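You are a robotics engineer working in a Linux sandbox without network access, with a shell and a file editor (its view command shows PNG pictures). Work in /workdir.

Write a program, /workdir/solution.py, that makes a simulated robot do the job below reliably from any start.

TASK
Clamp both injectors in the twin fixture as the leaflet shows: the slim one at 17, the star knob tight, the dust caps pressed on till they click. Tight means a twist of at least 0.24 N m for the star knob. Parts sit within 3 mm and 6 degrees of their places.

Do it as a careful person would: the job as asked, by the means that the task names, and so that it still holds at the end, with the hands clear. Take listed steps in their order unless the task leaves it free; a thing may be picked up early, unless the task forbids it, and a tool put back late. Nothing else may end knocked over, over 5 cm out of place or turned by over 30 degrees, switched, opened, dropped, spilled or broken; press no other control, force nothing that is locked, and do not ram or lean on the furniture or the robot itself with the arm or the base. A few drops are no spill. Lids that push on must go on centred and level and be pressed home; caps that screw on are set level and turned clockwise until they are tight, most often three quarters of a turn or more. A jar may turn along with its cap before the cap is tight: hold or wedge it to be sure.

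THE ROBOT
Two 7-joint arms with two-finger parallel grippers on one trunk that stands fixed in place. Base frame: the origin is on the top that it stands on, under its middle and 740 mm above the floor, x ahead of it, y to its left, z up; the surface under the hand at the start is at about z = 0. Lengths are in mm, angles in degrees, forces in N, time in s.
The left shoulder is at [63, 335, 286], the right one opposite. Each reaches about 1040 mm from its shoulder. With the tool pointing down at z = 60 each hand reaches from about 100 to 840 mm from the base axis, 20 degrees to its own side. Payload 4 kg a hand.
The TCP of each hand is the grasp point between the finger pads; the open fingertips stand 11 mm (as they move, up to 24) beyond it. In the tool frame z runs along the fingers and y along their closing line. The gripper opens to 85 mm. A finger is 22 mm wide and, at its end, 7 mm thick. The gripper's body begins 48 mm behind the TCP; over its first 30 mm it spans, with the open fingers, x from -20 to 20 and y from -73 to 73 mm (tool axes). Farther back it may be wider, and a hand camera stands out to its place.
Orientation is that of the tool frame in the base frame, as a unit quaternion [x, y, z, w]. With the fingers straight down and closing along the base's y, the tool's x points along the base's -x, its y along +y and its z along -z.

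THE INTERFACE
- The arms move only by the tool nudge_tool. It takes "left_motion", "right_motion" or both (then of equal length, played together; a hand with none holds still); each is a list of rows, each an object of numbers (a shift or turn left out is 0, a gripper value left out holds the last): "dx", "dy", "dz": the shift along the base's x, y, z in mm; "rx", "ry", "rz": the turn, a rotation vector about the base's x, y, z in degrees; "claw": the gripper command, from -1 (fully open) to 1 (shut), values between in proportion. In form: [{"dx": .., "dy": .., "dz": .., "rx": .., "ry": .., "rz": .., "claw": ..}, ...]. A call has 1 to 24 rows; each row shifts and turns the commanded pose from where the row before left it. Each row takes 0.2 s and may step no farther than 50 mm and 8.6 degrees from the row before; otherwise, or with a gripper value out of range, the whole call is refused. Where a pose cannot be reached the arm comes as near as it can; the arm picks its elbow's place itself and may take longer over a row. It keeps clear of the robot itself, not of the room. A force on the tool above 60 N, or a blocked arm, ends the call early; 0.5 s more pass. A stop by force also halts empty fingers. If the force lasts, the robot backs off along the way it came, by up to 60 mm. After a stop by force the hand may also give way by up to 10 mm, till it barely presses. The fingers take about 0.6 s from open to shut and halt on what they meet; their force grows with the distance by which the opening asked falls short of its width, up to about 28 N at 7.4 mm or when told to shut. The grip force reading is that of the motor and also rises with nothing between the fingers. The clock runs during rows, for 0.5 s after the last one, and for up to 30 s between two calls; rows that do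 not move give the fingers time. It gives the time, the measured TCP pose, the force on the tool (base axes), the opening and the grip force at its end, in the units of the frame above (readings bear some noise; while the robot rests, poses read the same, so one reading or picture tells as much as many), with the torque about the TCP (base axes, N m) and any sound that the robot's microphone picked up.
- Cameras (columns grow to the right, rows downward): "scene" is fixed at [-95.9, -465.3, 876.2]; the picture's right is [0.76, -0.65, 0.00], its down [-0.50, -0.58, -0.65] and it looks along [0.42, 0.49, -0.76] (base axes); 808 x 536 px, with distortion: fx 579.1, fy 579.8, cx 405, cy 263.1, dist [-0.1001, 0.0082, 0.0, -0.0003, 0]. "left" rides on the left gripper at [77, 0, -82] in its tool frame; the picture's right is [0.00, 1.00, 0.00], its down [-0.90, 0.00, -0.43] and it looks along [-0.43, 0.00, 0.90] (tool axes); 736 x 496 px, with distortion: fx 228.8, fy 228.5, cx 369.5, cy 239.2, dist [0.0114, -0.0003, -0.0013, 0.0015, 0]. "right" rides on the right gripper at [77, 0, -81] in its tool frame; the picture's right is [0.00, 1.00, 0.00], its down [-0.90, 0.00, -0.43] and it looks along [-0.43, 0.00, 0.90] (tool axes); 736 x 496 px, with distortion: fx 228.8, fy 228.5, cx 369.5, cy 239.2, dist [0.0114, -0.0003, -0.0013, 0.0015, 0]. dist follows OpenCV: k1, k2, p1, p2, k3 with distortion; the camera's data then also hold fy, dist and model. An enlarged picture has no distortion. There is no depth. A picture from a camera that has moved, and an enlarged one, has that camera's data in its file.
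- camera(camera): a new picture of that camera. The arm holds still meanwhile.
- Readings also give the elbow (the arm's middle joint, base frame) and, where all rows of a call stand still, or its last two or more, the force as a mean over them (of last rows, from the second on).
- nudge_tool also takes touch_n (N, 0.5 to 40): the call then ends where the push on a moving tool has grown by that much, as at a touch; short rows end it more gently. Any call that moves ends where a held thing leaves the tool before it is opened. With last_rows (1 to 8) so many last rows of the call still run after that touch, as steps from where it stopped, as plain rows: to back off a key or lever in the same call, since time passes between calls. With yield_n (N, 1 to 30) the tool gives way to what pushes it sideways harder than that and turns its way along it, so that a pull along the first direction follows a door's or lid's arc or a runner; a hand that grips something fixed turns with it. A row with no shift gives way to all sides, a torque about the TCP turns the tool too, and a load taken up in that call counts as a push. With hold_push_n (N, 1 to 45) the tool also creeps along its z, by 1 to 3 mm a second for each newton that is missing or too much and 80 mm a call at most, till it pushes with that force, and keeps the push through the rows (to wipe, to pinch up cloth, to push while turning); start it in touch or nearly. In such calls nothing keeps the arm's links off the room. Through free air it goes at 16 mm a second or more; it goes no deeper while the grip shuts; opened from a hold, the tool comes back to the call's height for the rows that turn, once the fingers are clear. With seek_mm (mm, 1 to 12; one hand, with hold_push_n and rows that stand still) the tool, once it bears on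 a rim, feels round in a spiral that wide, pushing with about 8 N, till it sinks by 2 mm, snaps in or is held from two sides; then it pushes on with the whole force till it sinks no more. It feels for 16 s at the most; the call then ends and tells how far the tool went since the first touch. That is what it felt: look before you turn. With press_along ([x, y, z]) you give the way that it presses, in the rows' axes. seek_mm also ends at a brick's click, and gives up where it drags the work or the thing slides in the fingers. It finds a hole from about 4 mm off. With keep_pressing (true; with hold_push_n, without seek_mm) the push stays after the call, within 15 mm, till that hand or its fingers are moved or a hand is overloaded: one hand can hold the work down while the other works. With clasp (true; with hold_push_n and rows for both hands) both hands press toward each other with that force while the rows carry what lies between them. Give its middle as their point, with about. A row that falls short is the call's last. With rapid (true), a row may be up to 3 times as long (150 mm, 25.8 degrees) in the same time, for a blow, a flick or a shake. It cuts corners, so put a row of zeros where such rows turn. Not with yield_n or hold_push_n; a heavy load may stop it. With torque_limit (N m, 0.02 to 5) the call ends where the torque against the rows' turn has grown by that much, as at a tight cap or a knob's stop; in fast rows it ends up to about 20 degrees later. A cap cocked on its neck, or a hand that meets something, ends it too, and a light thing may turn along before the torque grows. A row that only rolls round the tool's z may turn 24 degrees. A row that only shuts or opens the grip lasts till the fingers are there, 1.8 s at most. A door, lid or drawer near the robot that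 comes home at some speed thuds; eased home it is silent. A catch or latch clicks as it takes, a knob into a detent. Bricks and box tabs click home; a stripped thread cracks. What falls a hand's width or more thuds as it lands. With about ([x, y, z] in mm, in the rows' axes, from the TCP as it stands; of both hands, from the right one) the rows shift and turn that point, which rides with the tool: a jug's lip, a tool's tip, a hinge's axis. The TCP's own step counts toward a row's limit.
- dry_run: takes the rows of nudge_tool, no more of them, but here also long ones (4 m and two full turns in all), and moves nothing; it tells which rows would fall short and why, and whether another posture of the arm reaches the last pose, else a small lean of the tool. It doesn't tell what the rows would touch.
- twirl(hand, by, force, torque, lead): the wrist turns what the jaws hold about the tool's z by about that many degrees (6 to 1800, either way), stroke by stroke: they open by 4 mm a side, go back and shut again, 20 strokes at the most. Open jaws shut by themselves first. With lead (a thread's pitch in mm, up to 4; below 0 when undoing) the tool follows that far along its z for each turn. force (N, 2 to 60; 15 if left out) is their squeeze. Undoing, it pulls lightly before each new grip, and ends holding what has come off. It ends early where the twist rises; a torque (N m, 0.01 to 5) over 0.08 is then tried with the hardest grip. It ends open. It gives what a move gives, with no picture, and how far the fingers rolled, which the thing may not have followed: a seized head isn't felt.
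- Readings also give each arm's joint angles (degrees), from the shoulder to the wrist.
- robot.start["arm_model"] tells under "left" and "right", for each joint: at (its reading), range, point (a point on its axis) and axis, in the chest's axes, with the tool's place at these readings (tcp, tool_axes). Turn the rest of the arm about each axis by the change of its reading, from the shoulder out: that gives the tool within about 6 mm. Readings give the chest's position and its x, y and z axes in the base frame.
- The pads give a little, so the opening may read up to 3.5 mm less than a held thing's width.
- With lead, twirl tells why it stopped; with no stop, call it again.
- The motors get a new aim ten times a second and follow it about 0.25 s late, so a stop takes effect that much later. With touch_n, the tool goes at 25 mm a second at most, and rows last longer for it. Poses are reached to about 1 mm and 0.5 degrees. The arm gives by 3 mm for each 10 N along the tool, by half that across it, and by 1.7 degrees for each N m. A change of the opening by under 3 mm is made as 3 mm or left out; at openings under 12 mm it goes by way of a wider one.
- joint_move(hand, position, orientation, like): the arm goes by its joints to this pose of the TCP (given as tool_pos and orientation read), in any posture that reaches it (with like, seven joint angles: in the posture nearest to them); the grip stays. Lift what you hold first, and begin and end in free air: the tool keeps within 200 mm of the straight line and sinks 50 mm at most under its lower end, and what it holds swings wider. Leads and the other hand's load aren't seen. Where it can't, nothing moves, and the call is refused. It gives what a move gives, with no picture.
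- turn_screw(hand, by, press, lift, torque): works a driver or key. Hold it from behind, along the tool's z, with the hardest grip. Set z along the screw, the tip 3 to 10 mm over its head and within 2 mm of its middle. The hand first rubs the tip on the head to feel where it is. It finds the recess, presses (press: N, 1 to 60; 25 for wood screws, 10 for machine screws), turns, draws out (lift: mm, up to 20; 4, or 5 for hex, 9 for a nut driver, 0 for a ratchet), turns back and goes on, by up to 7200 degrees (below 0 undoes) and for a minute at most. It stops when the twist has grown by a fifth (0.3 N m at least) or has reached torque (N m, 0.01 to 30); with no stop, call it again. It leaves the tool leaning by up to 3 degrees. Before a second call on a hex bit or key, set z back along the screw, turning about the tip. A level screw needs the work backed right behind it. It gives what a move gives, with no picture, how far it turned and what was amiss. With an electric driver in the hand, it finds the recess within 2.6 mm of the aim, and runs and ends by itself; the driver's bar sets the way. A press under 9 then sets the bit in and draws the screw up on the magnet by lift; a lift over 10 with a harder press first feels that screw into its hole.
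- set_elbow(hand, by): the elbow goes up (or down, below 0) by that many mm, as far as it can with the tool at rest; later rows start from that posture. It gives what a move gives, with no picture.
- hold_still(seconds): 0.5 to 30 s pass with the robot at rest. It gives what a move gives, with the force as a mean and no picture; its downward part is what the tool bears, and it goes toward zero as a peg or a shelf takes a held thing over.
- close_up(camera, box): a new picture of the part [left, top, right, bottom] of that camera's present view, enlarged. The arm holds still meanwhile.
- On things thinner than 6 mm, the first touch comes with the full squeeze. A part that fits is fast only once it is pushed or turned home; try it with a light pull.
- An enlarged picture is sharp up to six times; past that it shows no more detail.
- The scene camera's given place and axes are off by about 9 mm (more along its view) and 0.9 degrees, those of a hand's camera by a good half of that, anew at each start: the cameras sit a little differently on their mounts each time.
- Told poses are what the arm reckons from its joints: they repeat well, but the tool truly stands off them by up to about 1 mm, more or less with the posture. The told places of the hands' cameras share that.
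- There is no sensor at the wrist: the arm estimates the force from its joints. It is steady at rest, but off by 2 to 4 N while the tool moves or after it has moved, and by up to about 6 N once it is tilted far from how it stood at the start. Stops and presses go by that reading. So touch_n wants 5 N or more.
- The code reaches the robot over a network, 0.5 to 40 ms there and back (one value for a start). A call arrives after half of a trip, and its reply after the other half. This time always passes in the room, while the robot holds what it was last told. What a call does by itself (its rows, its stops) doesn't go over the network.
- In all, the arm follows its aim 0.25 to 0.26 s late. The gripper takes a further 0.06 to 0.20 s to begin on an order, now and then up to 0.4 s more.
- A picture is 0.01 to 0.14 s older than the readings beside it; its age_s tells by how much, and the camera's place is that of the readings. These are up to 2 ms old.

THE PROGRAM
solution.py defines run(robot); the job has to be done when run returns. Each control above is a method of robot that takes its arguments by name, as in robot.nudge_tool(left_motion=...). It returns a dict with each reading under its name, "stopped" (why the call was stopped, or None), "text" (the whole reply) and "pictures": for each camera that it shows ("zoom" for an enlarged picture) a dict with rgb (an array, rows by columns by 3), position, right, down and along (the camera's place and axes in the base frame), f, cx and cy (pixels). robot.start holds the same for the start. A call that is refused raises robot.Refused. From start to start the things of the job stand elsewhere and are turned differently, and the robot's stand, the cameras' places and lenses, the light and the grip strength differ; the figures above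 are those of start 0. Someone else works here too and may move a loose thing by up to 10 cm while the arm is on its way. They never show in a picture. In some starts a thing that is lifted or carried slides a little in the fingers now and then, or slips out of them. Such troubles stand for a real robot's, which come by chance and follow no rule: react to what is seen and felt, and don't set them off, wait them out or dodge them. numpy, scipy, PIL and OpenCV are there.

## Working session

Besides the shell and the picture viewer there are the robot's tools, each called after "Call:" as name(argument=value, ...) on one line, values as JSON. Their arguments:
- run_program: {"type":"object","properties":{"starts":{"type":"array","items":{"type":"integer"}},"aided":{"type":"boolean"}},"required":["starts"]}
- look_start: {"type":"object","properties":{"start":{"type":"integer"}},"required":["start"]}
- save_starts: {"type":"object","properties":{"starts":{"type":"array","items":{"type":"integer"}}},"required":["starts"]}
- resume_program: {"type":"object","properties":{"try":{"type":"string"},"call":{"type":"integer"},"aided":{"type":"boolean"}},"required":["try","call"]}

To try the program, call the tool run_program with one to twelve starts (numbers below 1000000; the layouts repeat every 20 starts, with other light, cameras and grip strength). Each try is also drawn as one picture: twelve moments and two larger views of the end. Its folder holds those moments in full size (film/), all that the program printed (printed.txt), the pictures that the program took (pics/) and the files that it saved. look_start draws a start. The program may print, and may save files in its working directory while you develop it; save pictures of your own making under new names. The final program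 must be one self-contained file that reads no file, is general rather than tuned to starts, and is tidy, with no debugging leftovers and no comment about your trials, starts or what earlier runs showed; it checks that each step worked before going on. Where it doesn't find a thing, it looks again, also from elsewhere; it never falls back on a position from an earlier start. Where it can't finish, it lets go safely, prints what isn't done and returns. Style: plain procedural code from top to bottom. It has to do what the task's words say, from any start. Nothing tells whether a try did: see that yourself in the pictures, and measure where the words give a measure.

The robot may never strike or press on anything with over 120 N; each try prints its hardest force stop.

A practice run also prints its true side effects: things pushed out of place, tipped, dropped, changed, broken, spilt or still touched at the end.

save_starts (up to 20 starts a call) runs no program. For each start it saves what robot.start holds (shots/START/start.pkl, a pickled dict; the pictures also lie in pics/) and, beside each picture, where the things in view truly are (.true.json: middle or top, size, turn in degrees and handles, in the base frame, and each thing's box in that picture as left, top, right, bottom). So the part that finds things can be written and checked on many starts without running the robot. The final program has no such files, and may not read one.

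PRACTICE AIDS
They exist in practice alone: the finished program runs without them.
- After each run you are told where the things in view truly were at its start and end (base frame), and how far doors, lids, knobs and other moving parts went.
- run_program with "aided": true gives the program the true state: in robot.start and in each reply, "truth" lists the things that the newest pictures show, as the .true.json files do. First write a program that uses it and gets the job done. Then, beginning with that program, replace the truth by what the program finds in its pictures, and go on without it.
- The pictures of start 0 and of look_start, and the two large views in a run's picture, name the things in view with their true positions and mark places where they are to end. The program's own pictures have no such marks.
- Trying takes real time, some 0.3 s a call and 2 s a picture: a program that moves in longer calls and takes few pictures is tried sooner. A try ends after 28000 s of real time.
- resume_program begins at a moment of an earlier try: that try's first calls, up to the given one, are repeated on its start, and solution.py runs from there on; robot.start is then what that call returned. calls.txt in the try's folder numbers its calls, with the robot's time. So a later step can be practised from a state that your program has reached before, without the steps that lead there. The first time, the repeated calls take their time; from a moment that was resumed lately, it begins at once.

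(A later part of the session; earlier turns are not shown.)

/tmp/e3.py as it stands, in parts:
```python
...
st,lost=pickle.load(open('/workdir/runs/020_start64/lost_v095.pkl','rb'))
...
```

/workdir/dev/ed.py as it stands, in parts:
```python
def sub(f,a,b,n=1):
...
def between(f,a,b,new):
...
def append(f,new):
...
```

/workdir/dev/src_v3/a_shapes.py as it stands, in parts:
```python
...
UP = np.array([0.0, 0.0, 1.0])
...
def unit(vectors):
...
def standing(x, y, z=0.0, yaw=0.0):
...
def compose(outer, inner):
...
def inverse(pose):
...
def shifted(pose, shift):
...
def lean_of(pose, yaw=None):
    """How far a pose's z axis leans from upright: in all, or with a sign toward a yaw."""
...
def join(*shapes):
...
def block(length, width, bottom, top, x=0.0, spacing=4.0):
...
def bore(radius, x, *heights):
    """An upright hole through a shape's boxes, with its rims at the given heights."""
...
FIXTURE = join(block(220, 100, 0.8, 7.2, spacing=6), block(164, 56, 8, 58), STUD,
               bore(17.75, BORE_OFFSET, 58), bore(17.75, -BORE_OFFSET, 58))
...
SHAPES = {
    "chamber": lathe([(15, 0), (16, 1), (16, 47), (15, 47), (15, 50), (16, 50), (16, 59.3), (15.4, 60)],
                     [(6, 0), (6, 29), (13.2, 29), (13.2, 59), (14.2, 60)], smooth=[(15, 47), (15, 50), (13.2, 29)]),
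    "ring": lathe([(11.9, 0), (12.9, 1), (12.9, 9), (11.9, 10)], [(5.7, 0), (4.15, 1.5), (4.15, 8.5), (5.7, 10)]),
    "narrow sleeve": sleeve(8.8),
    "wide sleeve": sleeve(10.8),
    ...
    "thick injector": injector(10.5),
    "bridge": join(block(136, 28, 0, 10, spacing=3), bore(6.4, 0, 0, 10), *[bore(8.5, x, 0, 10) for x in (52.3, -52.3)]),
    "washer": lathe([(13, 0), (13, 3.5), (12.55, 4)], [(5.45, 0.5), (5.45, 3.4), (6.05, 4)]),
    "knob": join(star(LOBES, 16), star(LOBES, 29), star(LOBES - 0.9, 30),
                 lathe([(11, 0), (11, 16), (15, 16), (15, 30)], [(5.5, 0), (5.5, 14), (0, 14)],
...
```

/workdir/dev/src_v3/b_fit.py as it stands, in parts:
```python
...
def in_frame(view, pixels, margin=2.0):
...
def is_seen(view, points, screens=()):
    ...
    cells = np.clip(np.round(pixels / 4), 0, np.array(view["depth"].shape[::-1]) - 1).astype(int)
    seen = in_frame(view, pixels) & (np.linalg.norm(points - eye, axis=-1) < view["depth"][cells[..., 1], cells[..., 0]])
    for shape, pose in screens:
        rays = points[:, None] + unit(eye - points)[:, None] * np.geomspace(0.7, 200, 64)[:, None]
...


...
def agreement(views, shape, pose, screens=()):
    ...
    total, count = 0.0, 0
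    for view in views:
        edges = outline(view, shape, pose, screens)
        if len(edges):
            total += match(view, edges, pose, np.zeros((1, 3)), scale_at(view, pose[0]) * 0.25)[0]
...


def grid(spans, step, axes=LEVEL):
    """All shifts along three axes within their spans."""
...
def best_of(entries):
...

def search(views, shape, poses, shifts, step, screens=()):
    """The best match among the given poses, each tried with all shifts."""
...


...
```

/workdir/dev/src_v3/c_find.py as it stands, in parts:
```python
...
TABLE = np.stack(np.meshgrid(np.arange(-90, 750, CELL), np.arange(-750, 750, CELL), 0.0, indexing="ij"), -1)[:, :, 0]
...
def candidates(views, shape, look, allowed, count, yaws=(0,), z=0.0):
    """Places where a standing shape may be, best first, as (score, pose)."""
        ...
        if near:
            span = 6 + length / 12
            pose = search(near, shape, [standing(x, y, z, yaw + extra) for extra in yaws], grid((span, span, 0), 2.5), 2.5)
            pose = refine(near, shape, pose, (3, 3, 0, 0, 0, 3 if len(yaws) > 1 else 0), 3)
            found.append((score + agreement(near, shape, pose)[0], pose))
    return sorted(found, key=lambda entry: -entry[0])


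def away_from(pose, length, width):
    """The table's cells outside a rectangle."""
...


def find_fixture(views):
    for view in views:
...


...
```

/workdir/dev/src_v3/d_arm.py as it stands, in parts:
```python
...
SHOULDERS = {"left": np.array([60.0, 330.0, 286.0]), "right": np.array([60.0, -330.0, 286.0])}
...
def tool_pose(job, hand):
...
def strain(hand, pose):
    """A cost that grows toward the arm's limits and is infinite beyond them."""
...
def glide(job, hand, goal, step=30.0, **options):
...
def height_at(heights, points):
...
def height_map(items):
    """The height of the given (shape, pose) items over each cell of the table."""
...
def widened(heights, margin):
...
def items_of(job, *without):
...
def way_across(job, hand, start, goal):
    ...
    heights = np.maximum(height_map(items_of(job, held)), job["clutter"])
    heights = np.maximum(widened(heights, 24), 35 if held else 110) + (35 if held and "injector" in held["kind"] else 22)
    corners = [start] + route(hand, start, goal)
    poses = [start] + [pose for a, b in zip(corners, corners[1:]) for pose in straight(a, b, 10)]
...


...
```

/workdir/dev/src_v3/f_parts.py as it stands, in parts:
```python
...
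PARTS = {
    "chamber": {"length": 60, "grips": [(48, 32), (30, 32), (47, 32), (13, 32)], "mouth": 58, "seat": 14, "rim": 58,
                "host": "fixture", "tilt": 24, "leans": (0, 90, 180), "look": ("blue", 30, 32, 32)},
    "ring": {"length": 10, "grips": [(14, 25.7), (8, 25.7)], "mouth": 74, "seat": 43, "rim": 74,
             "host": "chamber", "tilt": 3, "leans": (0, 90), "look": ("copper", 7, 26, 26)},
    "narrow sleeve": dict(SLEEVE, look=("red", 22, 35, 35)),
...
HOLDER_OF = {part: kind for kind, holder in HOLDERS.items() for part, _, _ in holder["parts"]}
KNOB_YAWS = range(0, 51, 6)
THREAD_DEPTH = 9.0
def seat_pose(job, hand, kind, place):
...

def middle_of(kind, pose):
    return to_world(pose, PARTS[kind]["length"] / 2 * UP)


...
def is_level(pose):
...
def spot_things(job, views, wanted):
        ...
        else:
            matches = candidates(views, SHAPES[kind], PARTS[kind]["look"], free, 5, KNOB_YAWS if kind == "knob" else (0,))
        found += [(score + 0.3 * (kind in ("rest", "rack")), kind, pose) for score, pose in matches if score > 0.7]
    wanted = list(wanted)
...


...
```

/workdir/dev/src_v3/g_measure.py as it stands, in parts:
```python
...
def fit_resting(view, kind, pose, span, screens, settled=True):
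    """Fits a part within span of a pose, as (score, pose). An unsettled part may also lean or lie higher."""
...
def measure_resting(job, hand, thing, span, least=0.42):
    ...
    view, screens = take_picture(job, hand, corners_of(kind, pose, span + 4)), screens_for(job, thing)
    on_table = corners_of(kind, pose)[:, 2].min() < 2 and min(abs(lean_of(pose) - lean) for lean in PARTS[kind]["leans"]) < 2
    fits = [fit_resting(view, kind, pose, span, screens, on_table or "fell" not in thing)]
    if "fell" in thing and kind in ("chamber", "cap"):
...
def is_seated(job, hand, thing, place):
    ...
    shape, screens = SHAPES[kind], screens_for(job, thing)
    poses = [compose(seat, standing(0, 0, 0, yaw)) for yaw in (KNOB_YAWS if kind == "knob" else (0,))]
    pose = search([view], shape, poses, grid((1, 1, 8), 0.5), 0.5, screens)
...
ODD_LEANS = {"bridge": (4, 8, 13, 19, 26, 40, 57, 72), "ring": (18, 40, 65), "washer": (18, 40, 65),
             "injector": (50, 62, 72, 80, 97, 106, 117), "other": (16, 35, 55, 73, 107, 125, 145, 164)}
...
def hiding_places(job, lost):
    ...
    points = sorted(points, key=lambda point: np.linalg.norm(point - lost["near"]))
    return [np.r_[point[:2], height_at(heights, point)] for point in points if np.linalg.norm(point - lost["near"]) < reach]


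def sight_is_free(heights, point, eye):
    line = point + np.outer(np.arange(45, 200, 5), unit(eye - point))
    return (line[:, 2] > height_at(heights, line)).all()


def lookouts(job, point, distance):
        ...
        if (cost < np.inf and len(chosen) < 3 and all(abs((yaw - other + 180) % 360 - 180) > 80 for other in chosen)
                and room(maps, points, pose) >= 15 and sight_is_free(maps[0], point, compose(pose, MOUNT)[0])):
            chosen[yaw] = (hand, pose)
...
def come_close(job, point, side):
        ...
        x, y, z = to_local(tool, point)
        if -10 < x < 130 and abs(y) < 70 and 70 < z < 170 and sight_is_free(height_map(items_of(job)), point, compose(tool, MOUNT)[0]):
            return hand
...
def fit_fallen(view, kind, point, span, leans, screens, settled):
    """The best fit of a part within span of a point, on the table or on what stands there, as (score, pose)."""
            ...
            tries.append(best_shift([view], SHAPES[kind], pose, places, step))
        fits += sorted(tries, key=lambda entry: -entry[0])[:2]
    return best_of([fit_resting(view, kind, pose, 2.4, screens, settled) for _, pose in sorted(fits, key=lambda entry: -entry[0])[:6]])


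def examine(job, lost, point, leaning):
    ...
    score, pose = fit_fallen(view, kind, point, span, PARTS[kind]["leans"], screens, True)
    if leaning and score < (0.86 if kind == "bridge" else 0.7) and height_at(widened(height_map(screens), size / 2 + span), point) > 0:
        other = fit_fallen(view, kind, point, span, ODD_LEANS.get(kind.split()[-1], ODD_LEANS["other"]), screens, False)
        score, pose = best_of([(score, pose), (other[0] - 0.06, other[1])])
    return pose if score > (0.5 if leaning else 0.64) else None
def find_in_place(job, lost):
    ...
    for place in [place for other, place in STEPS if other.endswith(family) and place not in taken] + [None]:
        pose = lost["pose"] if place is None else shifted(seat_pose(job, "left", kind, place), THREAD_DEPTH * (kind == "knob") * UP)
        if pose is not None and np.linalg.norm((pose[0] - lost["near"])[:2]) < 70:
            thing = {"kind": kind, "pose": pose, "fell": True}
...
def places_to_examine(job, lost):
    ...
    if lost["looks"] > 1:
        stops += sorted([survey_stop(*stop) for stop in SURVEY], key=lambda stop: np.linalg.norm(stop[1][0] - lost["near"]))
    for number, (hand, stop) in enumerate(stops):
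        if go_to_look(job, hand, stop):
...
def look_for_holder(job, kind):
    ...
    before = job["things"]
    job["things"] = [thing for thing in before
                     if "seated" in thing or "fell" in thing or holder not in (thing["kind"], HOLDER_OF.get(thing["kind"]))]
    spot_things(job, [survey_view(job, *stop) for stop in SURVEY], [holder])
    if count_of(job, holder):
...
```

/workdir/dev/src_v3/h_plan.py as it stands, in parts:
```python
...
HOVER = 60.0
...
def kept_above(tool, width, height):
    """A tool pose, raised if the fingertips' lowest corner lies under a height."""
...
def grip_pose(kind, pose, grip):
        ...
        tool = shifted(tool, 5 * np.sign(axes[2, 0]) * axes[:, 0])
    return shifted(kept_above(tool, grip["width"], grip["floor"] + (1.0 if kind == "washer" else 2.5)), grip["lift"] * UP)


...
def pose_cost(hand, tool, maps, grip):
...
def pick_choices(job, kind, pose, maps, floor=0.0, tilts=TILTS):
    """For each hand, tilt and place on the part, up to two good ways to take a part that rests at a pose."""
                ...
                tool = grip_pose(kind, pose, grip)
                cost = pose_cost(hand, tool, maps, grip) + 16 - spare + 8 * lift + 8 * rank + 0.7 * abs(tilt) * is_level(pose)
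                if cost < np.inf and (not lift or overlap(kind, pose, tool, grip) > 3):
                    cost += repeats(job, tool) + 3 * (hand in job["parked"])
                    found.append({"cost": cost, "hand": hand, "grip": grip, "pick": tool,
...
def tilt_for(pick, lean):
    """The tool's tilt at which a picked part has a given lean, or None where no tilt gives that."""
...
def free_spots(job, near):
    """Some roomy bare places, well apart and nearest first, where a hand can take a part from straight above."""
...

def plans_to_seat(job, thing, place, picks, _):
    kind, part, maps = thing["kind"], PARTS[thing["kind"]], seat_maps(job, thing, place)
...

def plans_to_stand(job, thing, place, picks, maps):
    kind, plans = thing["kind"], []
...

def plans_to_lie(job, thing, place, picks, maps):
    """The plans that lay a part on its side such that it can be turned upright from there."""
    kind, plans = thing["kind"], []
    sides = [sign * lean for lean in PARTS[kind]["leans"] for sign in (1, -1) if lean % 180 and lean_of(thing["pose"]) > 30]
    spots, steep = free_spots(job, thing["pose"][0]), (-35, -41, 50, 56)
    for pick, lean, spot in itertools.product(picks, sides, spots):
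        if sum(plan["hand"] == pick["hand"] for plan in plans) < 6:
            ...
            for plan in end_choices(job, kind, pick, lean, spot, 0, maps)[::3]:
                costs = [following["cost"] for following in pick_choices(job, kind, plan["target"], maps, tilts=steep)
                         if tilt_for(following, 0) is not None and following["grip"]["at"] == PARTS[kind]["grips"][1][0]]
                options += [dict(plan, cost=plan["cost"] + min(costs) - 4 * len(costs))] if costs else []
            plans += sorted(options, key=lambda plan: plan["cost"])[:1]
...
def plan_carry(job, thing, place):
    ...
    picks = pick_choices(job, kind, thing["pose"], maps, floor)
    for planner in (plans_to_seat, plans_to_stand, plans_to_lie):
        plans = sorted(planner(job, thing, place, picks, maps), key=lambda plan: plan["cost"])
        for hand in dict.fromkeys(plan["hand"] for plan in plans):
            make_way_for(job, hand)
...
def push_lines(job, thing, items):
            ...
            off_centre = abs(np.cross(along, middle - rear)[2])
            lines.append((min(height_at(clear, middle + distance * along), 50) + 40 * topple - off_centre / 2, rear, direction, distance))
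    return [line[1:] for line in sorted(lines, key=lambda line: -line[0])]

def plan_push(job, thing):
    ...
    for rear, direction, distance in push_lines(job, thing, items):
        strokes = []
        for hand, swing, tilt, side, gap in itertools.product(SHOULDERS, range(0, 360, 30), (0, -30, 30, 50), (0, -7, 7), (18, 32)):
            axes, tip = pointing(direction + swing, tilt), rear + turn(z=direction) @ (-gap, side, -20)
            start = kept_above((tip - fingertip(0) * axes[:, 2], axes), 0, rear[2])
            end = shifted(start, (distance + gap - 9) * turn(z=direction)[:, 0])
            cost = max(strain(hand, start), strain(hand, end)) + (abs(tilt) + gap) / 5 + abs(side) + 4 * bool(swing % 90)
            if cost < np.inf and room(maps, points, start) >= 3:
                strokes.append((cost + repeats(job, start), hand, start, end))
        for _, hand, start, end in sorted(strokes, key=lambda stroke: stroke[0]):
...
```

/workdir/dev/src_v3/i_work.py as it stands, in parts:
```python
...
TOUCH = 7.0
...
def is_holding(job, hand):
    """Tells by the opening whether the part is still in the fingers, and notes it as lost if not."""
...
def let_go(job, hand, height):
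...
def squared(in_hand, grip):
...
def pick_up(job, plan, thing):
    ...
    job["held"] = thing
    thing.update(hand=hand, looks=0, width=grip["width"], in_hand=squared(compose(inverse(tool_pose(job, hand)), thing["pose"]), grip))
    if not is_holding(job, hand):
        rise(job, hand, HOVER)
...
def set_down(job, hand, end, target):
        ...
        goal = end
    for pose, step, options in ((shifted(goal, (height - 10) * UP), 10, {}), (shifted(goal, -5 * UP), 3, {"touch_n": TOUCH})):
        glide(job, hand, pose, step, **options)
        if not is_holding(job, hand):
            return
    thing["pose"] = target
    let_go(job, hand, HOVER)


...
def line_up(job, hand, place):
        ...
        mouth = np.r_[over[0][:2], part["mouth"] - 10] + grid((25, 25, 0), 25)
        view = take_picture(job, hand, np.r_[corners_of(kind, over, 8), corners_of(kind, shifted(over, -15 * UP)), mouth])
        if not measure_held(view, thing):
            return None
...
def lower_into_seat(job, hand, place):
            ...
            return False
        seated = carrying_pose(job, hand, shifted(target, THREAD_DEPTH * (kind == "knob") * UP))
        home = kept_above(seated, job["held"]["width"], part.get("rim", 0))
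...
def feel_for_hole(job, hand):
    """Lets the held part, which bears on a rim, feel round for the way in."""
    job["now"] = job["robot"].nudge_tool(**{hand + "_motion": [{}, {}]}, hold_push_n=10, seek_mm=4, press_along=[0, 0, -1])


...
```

```bash
cd /workdir; cat > /tmp/e1.py <<'E'
exec(open('/workdir/dev/ed.py').read())
sub('a_shapes.py','''    "bridge": join(block(136, 28, 0, 10, spacing=3), bore(6.4, 0, 0, 10), *[bore(8.5, x, 0, 10) for x in (52.3, -52.3)]),
''','''    "bridge": join(block(136, 28, 0, 10, spacing=3), bore(6.4, 0, 0, 10),
                   *[bore(8.5, x, 0, 10) for x in (52.3, -52.3)]),
''')
sub('b_fit.py','''    seen = in_frame(view, pixels) & (np.linalg.norm(points - eye, axis=-1) < view["depth"][cells[..., 1], cells[..., 0]])
''','''    distances = np.linalg.norm(points - eye, axis=-1)
    seen = in_frame(view, pixels) & (distances < view["depth"][cells[..., 1], cells[..., 0]])
''')
sub('c_find.py','''            span = 6 + length / 12
            pose = search(near, shape, [standing(x, y, z, yaw + extra) for extra in yaws], grid((span, span, 0), 2.5), 2.5)
''','''            span, poses = 6 + length / 12, [standing(x, y, z, yaw + extra) for extra in yaws]
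            pose = search(near, shape, poses, grid((span, span, 0), 2.5), 2.5)
''')
between('c_find.py','def away_from','def find_fixture','')
sub('c_find.py','''    for view in views:
        for score, pose in candidates([view], FIXTURE, ("black", 25, 200, 85), TABLE[..., 0] > 120, 2, (-4, -2, 0, 2, 4)):
''','''    look, ahead = ("black", 25, 200, 85), TABLE[..., 0] > 120
    for view in views:
        for score, pose in candidates([view], FIXTURE, look, ahead, 2, (-4, -2, 0, 2, 4)):
''')
sub('d_arm.py','''    heights = np.maximum(widened(heights, 24), 35 if held else 110) + (35 if held and "injector" in held["kind"] else 22)
''','''    clearance = 35 if held and "injector" in held["kind"] else 22
    heights = np.maximum(widened(heights, 24), 35 if held else 110) + clearance
''')
sub('f_parts.py','''            matches = candidates(views, SHAPES[kind], PARTS[kind]["look"], free, 5, KNOB_YAWS if kind == "knob" else (0,))
''','''            matches = candidates(views, SHAPES[kind], PARTS[kind]["look"], free, 5, yaws_of(kind))
''')
sub('f_parts.py','''def middle_of(kind, pose):''','''def yaws_of(kind):
    """The turns about its axis in which a part looks different."""
    return KNOB_YAWS if kind == "knob" else (0,)


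def middle_of(kind, pose):''')
sub('g_measure.py','''for yaw in (KNOB_YAWS if kind == "knob" else (0,))]''','''for yaw in yaws_of(kind)]''')
sub('g_measure.py','''    on_table = corners_of(kind, pose)[:, 2].min() < 2 and min(abs(lean_of(pose) - lean) for lean in PARTS[kind]["leans"]) < 2
''','''    odd_lean = min(abs(lean_of(pose) - lean) for lean in PARTS[kind]["leans"])
    on_table = corners_of(kind, pose)[:, 2].min() < 2 and odd_lean < 2
''')
sub('g_measure.py','''    return [np.r_[point[:2], height_at(heights, point)] for point in points if np.linalg.norm(point - lost["near"]) < reach]


def sight_is_free(heights, point, eye):
    line = point + np.outer(np.arange(45, 200, 5), unit(eye - point))
''','''    return [np.r_[point[:2], height_at(heights, point)] for point in points
            if np.linalg.norm(point - lost["near"]) < reach]


def sight_is_free(heights, point, tool):
    line = point + np.outer(np.arange(45, 200, 5), unit(compose(tool, MOUNT)[0] - point))
''')
sub('g_measure.py','sight_is_free(maps[0], point, compose(pose, MOUNT)[0])','sight_is_free(maps[0], point, pose)')
sub('g_measure.py','sight_is_free(height_map(items_of(job)), point, compose(tool, MOUNT)[0])','sight_is_free(height_map(items_of(job)), point, tool)')
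sub('g_measure.py','''        fits += sorted(tries, key=lambda entry: -entry[0])[:2]
    return best_of([fit_resting(view, kind, pose, 2.4, screens, settled) for _, pose in sorted(fits, key=lambda entry: -entry[0])[:6]])
''','''        fits += ranked(tries)[:2]
    return best_of([fit_resting(view, kind, pose, 2.4, screens, settled) for _, pose in ranked(fits)[:6]])
''')
sub('b_fit.py','''def search(views''','''def ranked(entries):
    return sorted(entries, key=lambda entry: -entry[0])


def search(views''')
sub('c_find.py','return sorted(found, key=lambda entry: -entry[0])','return ranked(found)')
sub('f_parts.py','sorted(found, key=lambda entry: -entry[0])','ranked(found)')
sub('h_plan.py','sorted(lines, key=lambda line: -line[0])','ranked(lines)')
sub('g_measure.py','''    if leaning and score < (0.86 if kind == "bridge" else 0.7) and height_at(widened(height_map(screens), size / 2 + span), point) > 0:
        other = fit_fallen(view, kind, point, span, ODD_LEANS.get(kind.split()[-1], ODD_LEANS["other"]), screens, False)
''','''    beside_something = height_at(widened(height_map(screens), size / 2 + span), point) > 0
    if leaning and beside_something and score < (0.86 if kind == "bridge" else 0.7):
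        leans = ODD_LEANS.get(kind.split()[-1], ODD_LEANS["other"])
        other = fit_fallen(view, kind, point, span, leans, screens, False)
''')
sub('g_measure.py','''        pose = lost["pose"] if place is None else shifted(seat_pose(job, "left", kind, place), THREAD_DEPTH * (kind == "knob") * UP)
''','''        pose = lost["pose"] if place is None else shifted(seat_pose(job, "left", kind, place), thread_of(kind))
''')
sub('i_work.py','shifted(target, THREAD_DEPTH * (kind == "knob") * UP)','shifted(target, thread_of(kind))')
sub('f_parts.py','''def middle_of(kind, pose):''','''def thread_of(kind):
    """The shift from its seat to where a part rests before it is screwed down."""
    return (THREAD_DEPTH if kind == "knob" else 0.0) * UP


def middle_of(kind, pose):''')
sub('g_measure.py','''        stops += sorted([survey_stop(*stop) for stop in SURVEY], key=lambda stop: np.linalg.norm(stop[1][0] - lost["near"]))
''','''        survey = [survey_stop(*stop) for stop in SURVEY]
        stops += sorted(survey, key=lambda stop: np.linalg.norm(stop[1][0] - lost["near"]))
''')
sub('g_measure.py','''    job["things"] = [thing for thing in before
                     if "seated" in thing or "fell" in thing or holder not in (thing["kind"], HOLDER_OF.get(thing["kind"]))]
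''','''    job["things"] = [thing for thing in before if "seated" in thing or "fell" in thing
                     or holder not in (thing["kind"], HOLDER_OF.get(thing["kind"]))]
''')
sub('h_plan.py','''    return shifted(kept_above(tool, grip["width"], grip["floor"] + (1.0 if kind == "washer" else 2.5)), grip["lift"] * UP)
''','''    tool = kept_above(tool, grip["width"], grip["floor"] + (1.0 if kind == "washer" else 2.5))
    return shifted(tool, grip["lift"] * UP)
''')
sub('h_plan.py','''                cost = pose_cost(hand, tool, maps, grip) + 16 - spare + 8 * lift + 8 * rank + 0.7 * abs(tilt) * is_level(pose)
''','''                cost = pose_cost(hand, tool, maps, grip)
                cost += 16 - spare + 8 * lift + 8 * rank + 0.7 * abs(tilt) * is_level(pose)
''')
sub('h_plan.py','''    sides = [sign * lean for lean in PARTS[kind]["leans"] for sign in (1, -1) if lean % 180 and lean_of(thing["pose"]) > 30]
    spots, steep = free_spots(job, thing["pose"][0]), (-35, -41, 50, 56)
''','''    if lean_of(thing["pose"]) <= 30:
        return []
    sides = [sign * lean for lean in PARTS[kind]["leans"] for sign in (1, -1) if lean % 180]
    spots, steep = free_spots(job, thing["pose"][0]), (-35, -41, 50, 56)
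''')
sub('h_plan.py','''                costs = [following["cost"] for following in pick_choices(job, kind, plan["target"], maps, tilts=steep)
                         if tilt_for(following, 0) is not None and following["grip"]["at"] == PARTS[kind]["grips"][1][0]]
''','''                costs = [later["cost"] for later in pick_choices(job, kind, plan["target"], maps, tilts=steep)
                         if tilt_for(later, 0) is not None and later["grip"]["at"] == PARTS[kind]["grips"][1][0]]
''')
sub('h_plan.py','''            lines.append((min(height_at(clear, middle + distance * along), 50) + 40 * topple - off_centre / 2, rear, direction, distance))
''','''            space = min(height_at(clear, middle + distance * along), 50)
            lines.append((space + 40 * topple - off_centre / 2, rear, direction, distance))
''')
sub('h_plan.py','''        strokes = []
        for hand, swing, tilt, side, gap in itertools.product(SHOULDERS, range(0, 360, 30), (0, -30, 30, 50), (0, -7, 7), (18, 32)):
''','''        strokes, ways = [], itertools.product(SHOULDERS, range(0, 360, 30), (0, -30, 30, 50), (0, -7, 7), (18, 32))
        for hand, swing, tilt, side, gap in ways:
''')
sub('h_plan.py','''            cost = max(strain(hand, start), strain(hand, end)) + (abs(tilt) + gap) / 5 + abs(side) + 4 * bool(swing % 90)
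''','''            cost = max(strain(hand, start), strain(hand, end))
            cost += (abs(tilt) + gap) / 5 + abs(side) + 4 * bool(swing % 90)
''')
sub('i_work.py','''    thing.update(hand=hand, looks=0, width=grip["width"], in_hand=squared(compose(inverse(tool_pose(job, hand)), thing["pose"]), grip))
''','''    in_hand = squared(compose(inverse(tool_pose(job, hand)), thing["pose"]), grip)
    thing.update(hand=hand, looks=0, width=grip["width"], in_hand=in_hand)
''')
sub('i_work.py','''    for pose, step, options in ((shifted(goal, (height - 10) * UP), 10, {}), (shifted(goal, -5 * UP), 3, {"touch_n": TOUCH})):
        glide(job, hand, pose, step, **options)
        if not is_holding(job, hand):
            return
    thing["pose"] = target
    let_go(job, hand, HOVER)
''','''    glide(job, hand, shifted(goal, (height - 10) * UP), 10)
    if is_holding(job, hand):
        glide(job, hand, shifted(goal, -5 * UP), 3, touch_n=TOUCH)
    if is_holding(job, hand):
        thing["pose"] = target
        let_go(job, hand, HOVER)
''')
sub('i_work.py','''        view = take_picture(job, hand, np.r_[corners_of(kind, over, 8), corners_of(kind, shifted(over, -15 * UP)), mouth])
''','''        lowered = corners_of(kind, shifted(over, -15 * UP))
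        view = take_picture(job, hand, np.r_[corners_of(kind, over, 8), lowered, mouth])
''')
sub('i_work.py','''    job["now"] = job["robot"].nudge_tool(**{hand + "_motion": [{}, {}]}, hold_push_n=10, seek_mm=4, press_along=[0, 0, -1])
''','''    still = {hand + "_motion": [{}, {}]}
    job["now"] = job["robot"].nudge_tool(**still, hold_push_n=10, seek_mm=4, press_along=[0, 0, -1])
''')
# planners without unused arguments
sub('h_plan.py','def plans_to_seat(job, thing, place, picks, _):','def plans_to_seat(job, thing, picks, place):')
sub('h_plan.py','def plans_to_stand(job, thing, place, picks, maps):','def plans_to_stand(job, thing, picks, maps):')
sub('h_plan.py','def plans_to_lie(job, thing, place, picks, maps):','def plans_to_lie(job, thing, picks, maps):')
sub('h_plan.py','''    for planner in (plans_to_seat, plans_to_stand, plans_to_lie):
        plans = sorted(planner(job, thing, place, picks, maps), key=lambda plan: plan["cost"])
''','''    for planner, where in ((plans_to_seat, place), (plans_to_stand, maps), (plans_to_lie, maps)):
        plans = sorted(planner(job, thing, picks, where), key=lambda plan: plan["cost"])
''')
E
python3 /tmp/e1.py; awk 'length>120 {print FILENAME": "FNR": "length}' dev/src/*.py; python3 dev/build.py dev/drop.py; python3 -c "
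import os; os.chdir('/tmp'); exec(open('/workdir/solution.py').read())"; cat dev/sm.py dev/lg.sh
```

```text
2065 lines
# anomalies only
import sys,glob,re,numpy as np
def arr(s): return np.array([float(x) for x in s.replace(',',' ').split()])
for pat in sys.argv[1:]:
  for d in sorted(glob.glob('/workdir/runs/'+pat+'*')):
    out=[];step='';npush=0;last=''
    try: L=open(d+'/log.txt').read().split('\n')
    except: continue
    for l in L:
        if not l.strip(): continue
        t=l.split(); c=t[1]; b=' '.join(t[2:]); last=t[0]
        b=b.replace('[ ','[').replace(' ]',']')
        def say(x): out.append('  %s %s: %s'%(c,step,x[:200]))
        if b.startswith('STEP FAILED'): say(b)
        elif b.startswith('STEP'): step=re.sub(r' real.*','',b[5:]).replace('.0',''); npush=0
        elif b.startswith('calib'):
            if 'None' in b: say(b)
        elif b.startswith('spot'):
            if 'missing []' not in b or step: say(b)
        elif b.startswith('plan'):
            m=re.search(r"'cost', (\d+)",b)
            if not m or int(m[1])>55 or 'TO' in b or float(b.split()[-1])>8: say(b.replace("'",""))
        elif b.startswith('standing'):
            m=re.search(r'(True|False) \(([\d.-]+)',b); e=re.search(r'Terr \[(.*?)\]',b)
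            if 'find_lost' in b and m[1]=='False': continue
            if m[1]=='False' or float(m[2])<.55 or (e and abs(arr(e[1])).max()>2.4): say(b)
        elif b.startswith('held'):
            m=re.search(r'(True|False) \(([\d.-]+).*slid \[(.*?)\] rot \[(.*?)\]',b); e=re.search(r'Terr \[(.*?)\]',b)
            if m[1]=='False' or float(m[2])<.52 or abs(arr(m[3])).max()>2 or abs(arr(m[4])).max()>2.5 or (e and abs(arr(e[1])).max()>2.4): say(b)
        elif b.startswith('target'):
            m=re.search(r'\(([\d.-]+), (\d+)\) \[(.*?)\]',b)
            if float(m[1])<.5 or abs(arr(m[3])).max()>1.4: say(b)
        elif b.startswith('push'):
            if "14" in b[:22]: say(b)
        elif b.startswith('seated'):
            m=re.search(r'(True|False) \(([\d.-]+), \d+\) \[(.*?)\]',b)
            if m[1]=='False' or float(m[2])<.5 or abs(arr(m[3])).max()>2: say(b)
        elif b.startswith('pick'):
            if 'False' in b: say(b)
        elif b.startswith('<'):
            if ('changed by as much' in b and 'heard' not in b) or ('snap' in b and step.startswith('cap')) or 'fingers rolled: 720' in b: continue
            if 'twirl' in b and 'torque asked' in b: continue
            say(b.replace("the force on the tool changed by as much as was asked; the commanded pose now lies on the row's line, as far along as the tool got","TOUCH"))
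        elif b.startswith('bearings'):
            if 'None' in b: say(b)
        else: say(b)
    print(d.split('/')[-1],last); print('\n'.join(out))
#!/bin/bash
# lg.sh RUN [from-line-regex]
f=$(ls -d /workdir/runs/$1*)/log.txt
grep -v -e calib -e bearings -e 'changed by as much as was asked' $f | sed -n "/${2:-STEP}/,\$p" | sed -e 's/^ *//; s/  */ /g; s/\[ /[/g; s/ \]/]/g' | cut -c1-${3:-170}
```

Call:
run_program(starts=[79,80,81,82,83,84,85,86], aided=true)

```text
start 79: the program ran to its end; ended at 848 s after 399 calls; force stops 0; side effects: none; picture: runs/024_start79/film.png
truly, at the start (base frame, mm): spray chamber middle [435.0, 183.0, 30.0], turned -55.0 degrees; nozzle seat ring middle [233.0, 142.0, 5.0], turned 89.0 degrees; narrow clamping sleeve middle [163.0, -96.0, 16.0], turned -88.0 degrees; slim injector middle [388.0, 366.0, 64.0], turned -78.0 degrees; spray chamber middle [287.0, 435.0, 30.0], turned -157.0 degrees; nozzle seat ring middle [161.0, 233.0, 5.0], turned -47.0 degrees; wide clamping sleeve middle [115.0, -163.0, 16.0], turned -153.0 degrees; thick injector middle [402.0, 300.0, 64.0], turned -78.0 degrees; clamp bridge middle [463.0, -190.0, 18.0], turned -98.0 degrees; clamp washer middle [358.0, -69.0, 14.0], turned -110.0 degrees; inlet dust cap middle [90.0, -251.0, 8.0], turned -20.0 degrees; inlet dust cap middle [386.0, -210.0, 8.0], turned -105.0 degrees; star knob middle [306.0, -148.0, 15.0], turned -169.0 degrees; injector rack middle [396.0, 332.0, 26.0], turned -78.0 degrees; washer perch middle [358.0, -69.0, 6.0], turned -110.0 degrees
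truly, at the end (base frame, mm): spray chamber middle [335.0, 147.0, 44.0], turned 157.0 degrees; nozzle seat ring middle [335.0, 146.0, 48.0], turned -23.0 degrees; narrow clamping sleeve middle [335.0, 146.0, 70.0], turned 31.0 degrees; slim injector middle [336.0, 146.0, 95.0], turned -91.0 degrees; spray chamber middle [335.0, 43.0, 44.0], turned -140.0 degrees; nozzle seat ring middle [335.0, 43.0, 48.0], turned 47.0 degrees; wide clamping sleeve middle [335.0, 42.0, 70.0], turned 137.0 degrees; thick injector middle [335.0, 42.0, 95.0], turned -90.0 degrees; clamp bridge middle [335.0, 95.0, 128.0], turned 90.0 degrees; clamp washer middle [335.0, 95.0, 135.0], turned 114.0 degrees; inlet dust cap middle [335.0, 42.0, 149.0], turned -21.0 degrees; inlet dust cap middle [336.0, 146.0, 149.0], turned -65.0 degrees; star knob middle [335.0, 95.0, 152.0], turned -175.0 degrees; square-bore drive hub middle [305.0, -625.0, 13.0], turned -78.0 degrees; spacer collar middle [275.0, -505.0, 5.0], turned -90.0 degrees; thread guard cap middle [350.0, -500.0, 7.0], turned -90.0 degrees
Both injectors are clamped, the knob is tight and both caps have clicked.

start 80: the program ran to its end; ended at 858 s after 406 calls; force stops 0; side effects: none; picture: runs/024_start80/film.png
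truly, at the start (base frame, mm): spray chamber middle [438.0, -52.0, 30.0], turned -85.0 degrees; nozzle seat ring middle [200.0, 387.0, 5.0], turned 33.0 degrees; narrow clamping sleeve middle [171.0, -96.0, 16.0], turned 132.0 degrees; slim injector middle [301.0, 367.0, 64.0], turned -80.0 degrees; spray chamber middle [446.0, 49.0, 30.0], turned -136.0 degrees; nozzle seat ring middle [416.0, 148.0, 5.0], turned 167.0 degrees; wide clamping sleeve middle [235.0, -213.0, 16.0], turned -107.0 degrees; thick injector middle [313.0, 300.0, 64.0], turned -80.0 degrees; clamp bridge middle [462.0, -222.0, 18.0], turned -79.0 degrees; clamp washer middle [361.0, -135.0, 14.0], turned -87.0 degrees; inlet dust cap middle [293.0, -279.0, 8.0], turned -136.0 degrees; inlet dust cap middle [319.0, -210.0, 8.0], turned -126.0 degrees; star knob middle [378.0, -209.0, 15.0], turned 141.0 degrees; injector fixture leaflet middle [624.0, 45.0, 133.0], turned -89.0 degrees; clamp rest middle [462.0, -222.0, 7.0], turned -79.0 degrees; washer perch middle [361.0, -135.0, 6.0], turned -87.0 degrees
truly, at the end (base frame, mm): spray chamber middle [335.0, 97.0, 44.0], turned 55.0 degrees; nozzle seat ring middle [335.0, -7.0, 48.0], turned 143.0 degrees; narrow clamping sleeve middle [335.0, 96.0, 70.0], turned -107.0 degrees; slim injector middle [335.0, 96.0, 95.0], turned -120.0 degrees; spray chamber middle [335.0, -7.0, 44.0], turned 0.0 degrees; nozzle seat ring middle [335.0, 97.0, 48.0], turned 148.0 degrees; wide clamping sleeve middle [335.0, -8.0, 70.0], turned 143.0 degrees; thick injector middle [335.0, -8.0, 95.0], turned -129.0 degrees; clamp bridge middle [335.0, 45.0, 128.0], turned 90.0 degrees; clamp washer middle [335.0, 45.0, 135.0], turned -154.0 degrees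; inlet dust cap middle [335.0, -8.0, 149.0], turned -166.0 degrees; inlet dust cap middle [335.0, 96.0, 149.0], turned -166.0 degrees; star knob middle [335.0, 45.0, 152.0], turned 82.0 degrees; spacer collar middle [275.0, -555.0, 5.0], turned -90.0 degrees; square-bore drive hub middle [305.0, -675.0, 13.0], turned -78.0 degrees; thread guard cap middle [350.0, -550.0, 7.0], turned -90.0 degrees
Both injectors are clamped, the knob is tight and both caps have clicked.

start 81: the program ran to its end; ended at 1029 s after 523 calls; force stops 0; side effects: none; picture: runs/024_start81/film.png
truly, at the start (base frame, mm): spray chamber middle [481.0, 71.0, 30.0], turned -99.0 degrees; nozzle seat ring middle [411.0, 239.0, 5.0], turned 33.0 degrees; narrow clamping sleeve middle [210.0, 254.0, 16.0], turned 109.0 degrees; slim injector middle [383.0, 460.0, 64.0], turned -68.0 degrees; spray chamber middle [493.0, 368.0, 30.0], turned 166.0 degrees; nozzle seat ring middle [196.0, 559.0, 5.0], turned -115.0 degrees; wide clamping sleeve middle [216.0, -254.0, 16.0], turned 109.0 degrees; thick injector middle [408.0, 397.0, 64.0], turned -68.0 degrees; clamp bridge middle [468.0, -56.0, 18.0], turned -98.0 degrees; clamp washer middle [394.0, -36.0, 14.0], turned -102.0 degrees; inlet dust cap middle [224.0, -119.0, 8.0], turned 130.0 degrees; inlet dust cap middle [333.0, -113.0, 8.0], turned -114.0 degrees; star knob middle [364.0, -167.0, 15.0], turned -48.0 degrees; injector fixture leaflet middle [628.0, 153.0, 133.0], turned -90.0 degrees; injector rack middle [396.0, 427.0, 26.0], turned -68.0 degrees; washer perch middle [394.0, -36.0, 6.0], turned -102.0 degrees
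truly, at the end (base frame, mm): spray chamber middle [335.0, 197.0, 44.0], turned -70.0 degrees; nozzle seat ring middle [336.0, 93.0, 48.0], turned 37.0 degrees; narrow clamping sleeve middle [335.0, 197.0, 70.0], turned -120.0 degrees; slim injector middle [336.0, 196.0, 95.0], turned -104.0 degrees; spray chamber middle [335.0, 93.0, 44.0], turned 134.0 degrees; nozzle seat ring middle [336.0, 197.0, 48.0], turned -59.0 degrees; wide clamping sleeve middle [336.0, 93.0, 70.0], turned -136.0 degrees; thick injector middle [336.0, 93.0, 95.0], turned -109.0 degrees; clamp bridge middle [336.0, 145.0, 128.0], turned 90.0 degrees; clamp washer middle [335.0, 145.0, 135.0], turned 18.0 degrees; inlet dust cap middle [336.0, 93.0, 149.0], turned -141.0 degrees; inlet dust cap middle [336.0, 197.0, 149.0], turned -25.0 degrees; star knob middle [335.0, 145.0, 152.0], turned -23.0 degrees; square-bore drive hub middle [305.0, -575.0, 13.0], turned -78.0 degrees; spacer collar middle [275.0, -455.0, 5.0], turned -90.0 degrees
Both injectors are clamped, the knob is tight and both caps have clicked.

start 82: the program ran to its end; ended at 806 s after 371 calls; force stops 0; side effects: none; picture: runs/024_start82/film.png
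truly, at the start (base frame, mm): spray chamber middle [353.0, 489.0, 30.0], turned -60.0 degrees; nozzle seat ring middle [152.0, 174.0, 5.0], turned -79.0 degrees; narrow clamping sleeve middle [199.0, -57.0, 16.0], turned -142.0 degrees; slim injector middle [400.0, 374.0, 64.0], turned -103.0 degrees; spray chamber middle [120.0, 455.0, 30.0], turned 33.0 degrees; nozzle seat ring middle [421.0, 124.0, 5.0], turned -14.0 degrees; wide clamping sleeve middle [396.0, 41.0, 16.0], turned 8.0 degrees; thick injector middle [385.0, 307.0, 64.0], turned -103.0 degrees; clamp bridge middle [385.0, -113.0, 18.0], turned -98.0 degrees; clamp washer middle [277.0, -69.0, 14.0], turned -60.0 degrees; inlet dust cap middle [239.0, -199.0, 8.0], turned -82.0 degrees; inlet dust cap middle [201.0, -234.0, 8.0], turned 104.0 degrees; star knob middle [370.0, -236.0, 15.0], turned 167.0 degrees; injector fixture leaflet middle [579.0, 95.0, 133.0], turned -90.0 degrees; clamp rest middle [385.0, -113.0, 7.0], turned -98.0 degrees; washer perch middle [277.0, -69.0, 6.0], turned -60.0 degrees
truly, at the end (base frame, mm): spray chamber middle [285.0, 147.0, 44.0], turned -111.0 degrees; narrow clamping sleeve middle [285.0, 146.0, 70.0], turned 180.0 degrees; slim injector middle [285.0, 146.0, 95.0], turned -90.0 degrees; spray chamber middle [285.0, 43.0, 44.0], turned -154.0 degrees; nozzle seat ring middle [285.0, 146.0, 48.0], turned -163.0 degrees; wide clamping sleeve middle [285.0, 43.0, 70.0], turned 18.0 degrees; thick injector middle [285.0, 43.0, 95.0], turned -91.0 degrees; clamp bridge middle [285.0, 94.0, 128.0], turned -90.0 degrees; clamp washer middle [285.0, 95.0, 135.0], turned 40.0 degrees; inlet dust cap middle [285.0, 146.0, 149.0], turned 6.0 degrees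; inlet dust cap middle [285.0, 43.0, 149.0], turned -167.0 degrees; star knob middle [285.0, 95.0, 152.0], turned 98.0 degrees; square-bore drive hub middle [255.0, -625.0, 13.0], turned -78.0 degrees; spacer collar middle [225.0, -505.0, 5.0], turned -90.0 degrees; thread guard cap middle [300.0, -500.0, 7.0], turned -90.0 degrees; drive pin middle [375.0, -623.0, 26.0], turned -90.0 degrees
Both injectors are clamped, the knob is tight and both caps have clicked.

start 83: the program ran to its end; ended at 1137 s after 549 calls; force stops 0; side effects: none; picture: runs/024_start83/film.png
truly, at the start (base frame, mm): spray chamber middle [314.0, 163.0, 30.0], turned 78.0 degrees; nozzle seat ring middle [418.0, 316.0, 5.0], turned -123.0 degrees; narrow clamping sleeve middle [105.0, 68.0, 16.0], turned 164.0 degrees; slim injector middle [310.0, 329.0, 64.0], turned -120.0 degrees; spray chamber middle [205.0, 27.0, 30.0], turned -73.0 degrees; nozzle seat ring middle [376.0, 419.0, 5.0], turned 52.0 degrees; wide clamping sleeve middle [421.0, -132.0, 16.0], turned -19.0 degrees; thick injector middle [276.0, 270.0, 64.0], turned -120.0 degrees; clamp bridge middle [463.0, -258.0, 18.0], turned -96.0 degrees; clamp washer middle [386.0, -203.0, 14.0], turned -69.0 degrees; inlet dust cap middle [174.0, -431.0, 8.0], turned 52.0 degrees; inlet dust cap middle [204.0, -263.0, 8.0], turned -116.0 degrees; star knob middle [336.0, -324.0, 15.0], turned -172.0 degrees; injector fixture leaflet middle [600.0, 79.0, 133.0], turned -82.0 degrees; injector rack middle [292.0, 299.0, 26.0], turned -120.0 degrees; washer perch middle [386.0, -203.0, 6.0], turned -69.0 degrees
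truly, at the end (base frame, mm): spray chamber middle [335.0, 47.0, 44.0], turned -12.0 degrees; nozzle seat ring middle [336.0, -57.0, 48.0], turned -87.0 degrees; narrow clamping sleeve middle [336.0, 48.0, 70.0], turned -127.0 degrees; slim injector middle [335.0, 48.0, 95.0], turned 130.0 degrees; spray chamber middle [335.0, -57.0, 44.0], turned -1.0 degrees; nozzle seat ring middle [335.0, 48.0, 48.0], turned 37.0 degrees; wide clamping sleeve middle [336.0, -57.0, 70.0], turned -89.0 degrees; thick injector middle [336.0, -57.0, 95.0], turned -90.0 degrees; clamp bridge middle [335.0, -5.0, 128.0], turned 90.0 degrees; clamp washer middle [335.0, -5.0, 135.0], turned -11.0 degrees; inlet dust cap middle [335.0, 48.0, 149.0], turned -160.0 degrees; inlet dust cap middle [335.0, 18.0, 66.0], turned -86.0 degrees; star knob middle [335.0, -5.0, 152.0], turned -152.0 degrees; spacer collar middle [275.0, -605.0, 5.0], turned -90.0 degrees; square-bore drive hub middle [305.0, -725.0, 13.0], turned -78.0 degrees; thread guard cap middle [350.0, -600.0, 7.0], turned -90.0 degrees
Not done: cap at 21

start 84: the program ran to its end; ended at 962 s after 476 calls; force stops 0; side effects: none; picture: runs/024_start84/film.png
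truly, at the start (base frame, mm): spray chamber middle [450.0, 82.0, 30.0], turned -132.0 degrees; nozzle seat ring middle [355.0, 552.0, 5.0], turned -27.0 degrees; narrow clamping sleeve middle [125.0, 169.0, 16.0], turned 145.0 degrees; slim injector middle [328.0, 484.0, 64.0], turned -86.0 degrees; spray chamber middle [151.0, 369.0, 30.0], turned 7.0 degrees; nozzle seat ring middle [258.0, 340.0, 5.0], turned 29.0 degrees; wide clamping sleeve middle [87.0, 2.0, 16.0], turned -147.0 degrees; thick injector middle [332.0, 416.0, 64.0], turned -86.0 degrees; clamp bridge middle [450.0, -34.0, 18.0], turned -95.0 degrees; clamp washer middle [336.0, 34.0, 14.0], turned -61.0 degrees; inlet dust cap middle [276.0, -15.0, 8.0], turned 57.0 degrees; inlet dust cap middle [433.0, -144.0, 8.0], turned 19.0 degrees; star knob middle [323.0, -97.0, 15.0], turned 76.0 degrees; washer perch middle [336.0, 34.0, 6.0], turned -61.0 degrees; clamp rest middle [450.0, -34.0, 7.0], turned -95.0 degrees; injector rack middle [330.0, 448.0, 26.0], turned -86.0 degrees
truly, at the end (base frame, mm): spray chamber middle [335.0, 247.0, 44.0], turned -68.0 degrees; nozzle seat ring middle [335.0, 246.0, 48.0], turned -28.0 degrees; slim injector middle [335.0, 246.0, 95.0], turned -141.0 degrees; spray chamber middle [335.0, 143.0, 44.0], turned -47.0 degrees; nozzle seat ring middle [335.0, 143.0, 48.0], turned 150.0 degrees; wide clamping sleeve middle [335.0, 142.0, 70.0], turned 77.0 degrees; thick injector middle [335.0, 142.0, 95.0], turned -53.0 degrees; clamp bridge middle [335.0, 194.0, 128.0], turned -90.0 degrees; clamp washer middle [335.0, 195.0, 135.0], turned 7.0 degrees; inlet dust cap middle [335.0, 142.0, 149.0], turned 145.0 degrees; inlet dust cap middle [335.0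, 246.0, 149.0], turned 39.0 degrees; star knob middle [335.0, 195.0, 152.0], turned -71.0 degrees; square-bore drive hub middle [305.0, -525.0, 13.0], turned -78.0 degrees; injector rack middle [329.0, 448.0, 26.0], turned -86.0 degrees; spacer collar middle [275.0, -405.0, 5.0], turned -90.0 degrees
Both injectors are clamped, the knob is tight and both caps have clicked.

start 85: the program ran to its end; ended at 1108 s after 561 calls; force stops 0; side effects: none; picture: runs/024_start85/film.png
truly, at the start (base frame, mm): spray chamber middle [216.0, 207.0, 30.0], turned 95.0 degrees; nozzle seat ring middle [160.0, 58.0, 5.0], turned 21.0 degrees; narrow clamping sleeve middle [460.0, 59.0, 16.0], turned 165.0 degrees; slim injector middle [437.0, 287.0, 64.0], turned -104.0 degrees; spray chamber middle [338.0, 164.0, 30.0], turned -120.0 degrees; nozzle seat ring middle [453.0, 117.0, 5.0], turned -36.0 degrees; wide clamping sleeve middle [438.0, -71.0, 16.0], turned 14.0 degrees; thick injector middle [421.0, 221.0, 64.0], turned -104.0 degrees; clamp bridge middle [438.0, -225.0, 18.0], turned -100.0 degrees; clamp washer middle [243.0, -114.0, 14.0], turned -96.0 degrees; inlet dust cap middle [181.0, -217.0, 8.0], turned -83.0 degrees; inlet dust cap middle [178.0, -408.0, 8.0], turned 90.0 degrees; star knob middle [290.0, -294.0, 15.0], turned -87.0 degrees; clamp rest middle [438.0, -225.0, 7.0], turned -100.0 degrees; injector fixture leaflet middle [618.0, -12.0, 133.0], turned -92.0 degrees; washer perch middle [243.0, -114.0, 6.0], turned -96.0 degrees
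truly, at the end (base frame, mm): spray chamber middle [335.0, -57.0, 44.0], turned 1.0 degrees; nozzle seat ring middle [335.0, -57.0, 48.0], turned 56.0 degrees; narrow clamping sleeve middle [335.0, 46.0, 70.0], turned -135.0 degrees; slim injector middle [336.0, 46.0, 95.0], turned 140.0 degrees; spray chamber middle [335.0, 47.0, 44.0], turned -165.0 degrees; nozzle seat ring middle [335.0, 47.0, 48.0], turned -126.0 degrees; wide clamping sleeve middle [336.0, -56.0, 70.0], turned 94.0 degrees; thick injector middle [336.0, -57.0, 95.0], turned 65.0 degrees; clamp bridge middle [335.0, -5.0, 128.0], turned -90.0 degrees; clamp washer middle [335.0, -5.0, 135.0], turned 30.0 degrees; inlet dust cap middle [336.0, -57.0, 149.0], turned 6.0 degrees; inlet dust cap middle [336.0, 46.0, 149.0], turned 110.0 degrees; star knob middle [335.0, -5.0, 152.0], turned -73.0 degrees; spacer collar middle [275.0, -605.0, 5.0], turned -90.0 degrees; square-bore drive hub middle [305.0, -725.0, 13.0], turned -78.0 degrees; thread guard cap middle [350.0, -600.0, 7.0], turned -90.0 degrees
Both injectors are clamped, the knob is tight and both caps have clicked.

start 86: the program ran to its end; ended at 781 s after 384 calls; force stops 0; side effects: none; picture: runs/024_start86/film.png
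truly, at the start (base frame, mm): spray chamber middle [302.0, 411.0, 30.0], turned 6.0 degrees; nozzle seat ring middle [225.0, 431.0, 5.0], turned -89.0 degrees; narrow clamping sleeve middle [500.0, -188.0, 16.0], turned -10.0 degrees; slim injector middle [489.0, 348.0, 64.0], turned -96.0 degrees; spray chamber middle [226.0, 90.0, 30.0], turned -83.0 degrees; nozzle seat ring middle [307.0, 329.0, 5.0], turned -132.0 degrees; wide clamping sleeve middle [215.0, -100.0, 16.0], turned 104.0 degrees; thick injector middle [482.0, 280.0, 64.0], turned -96.0 degrees; clamp bridge middle [415.0, -110.0, 18.0], turned -93.0 degrees; clamp washer middle [447.0, 47.0, 14.0], turned -105.0 degrees; inlet dust cap middle [284.0, -152.0, 8.0], turned -142.0 degrees; inlet dust cap middle [242.0, -277.0, 8.0], turned -19.0 degrees; star knob middle [243.0, -35.0, 15.0], turned 166.0 degrees; washer perch middle [447.0, 47.0, 6.0], turned -105.0 degrees; clamp rest middle [415.0, -110.0, 7.0], turned -93.0 degrees; injector fixture leaflet middle [629.0, 145.0, 133.0], turned -90.0 degrees
truly, at the end (base frame, mm): spray chamber middle [335.0, 93.0, 44.0], turned -15.0 degrees; nozzle seat ring middle [335.0, 94.0, 48.0], turned 11.0 degrees; narrow clamping sleeve middle [335.0, 197.0, 70.0], turned 30.0 degrees; slim injector middle [335.0, 197.0, 95.0], turned -90.0 degrees; spray chamber middle [335.0, 197.0, 44.0], turned 18.0 degrees; nozzle seat ring middle [335.0, 197.0, 48.0], turned -60.0 degrees; wide clamping sleeve middle [335.0, 94.0, 70.0], turned -16.0 degrees; thick injector middle [335.0, 94.0, 95.0], turned 33.0 degrees; clamp bridge middle [335.0, 145.0, 128.0], turned -90.0 degrees; clamp washer middle [335.0, 145.0, 135.0], turned 180.0 degrees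; inlet dust cap middle [335.0, 196.0, 149.0], turned -52.0 degrees; inlet dust cap middle [335.0, 94.0, 149.0], turned 73.0 degrees; star knob middle [335.0, 145.0, 152.0], turned 129.0 degrees; square-bore drive hub middle [305.0, -575.0, 13.0], turned -78.0 degrees; spacer collar middle [275.0, -455.0, 5.0], turned -90.0 degrees
Both injectors are clamped, the knob is tight and both caps have clicked.
```

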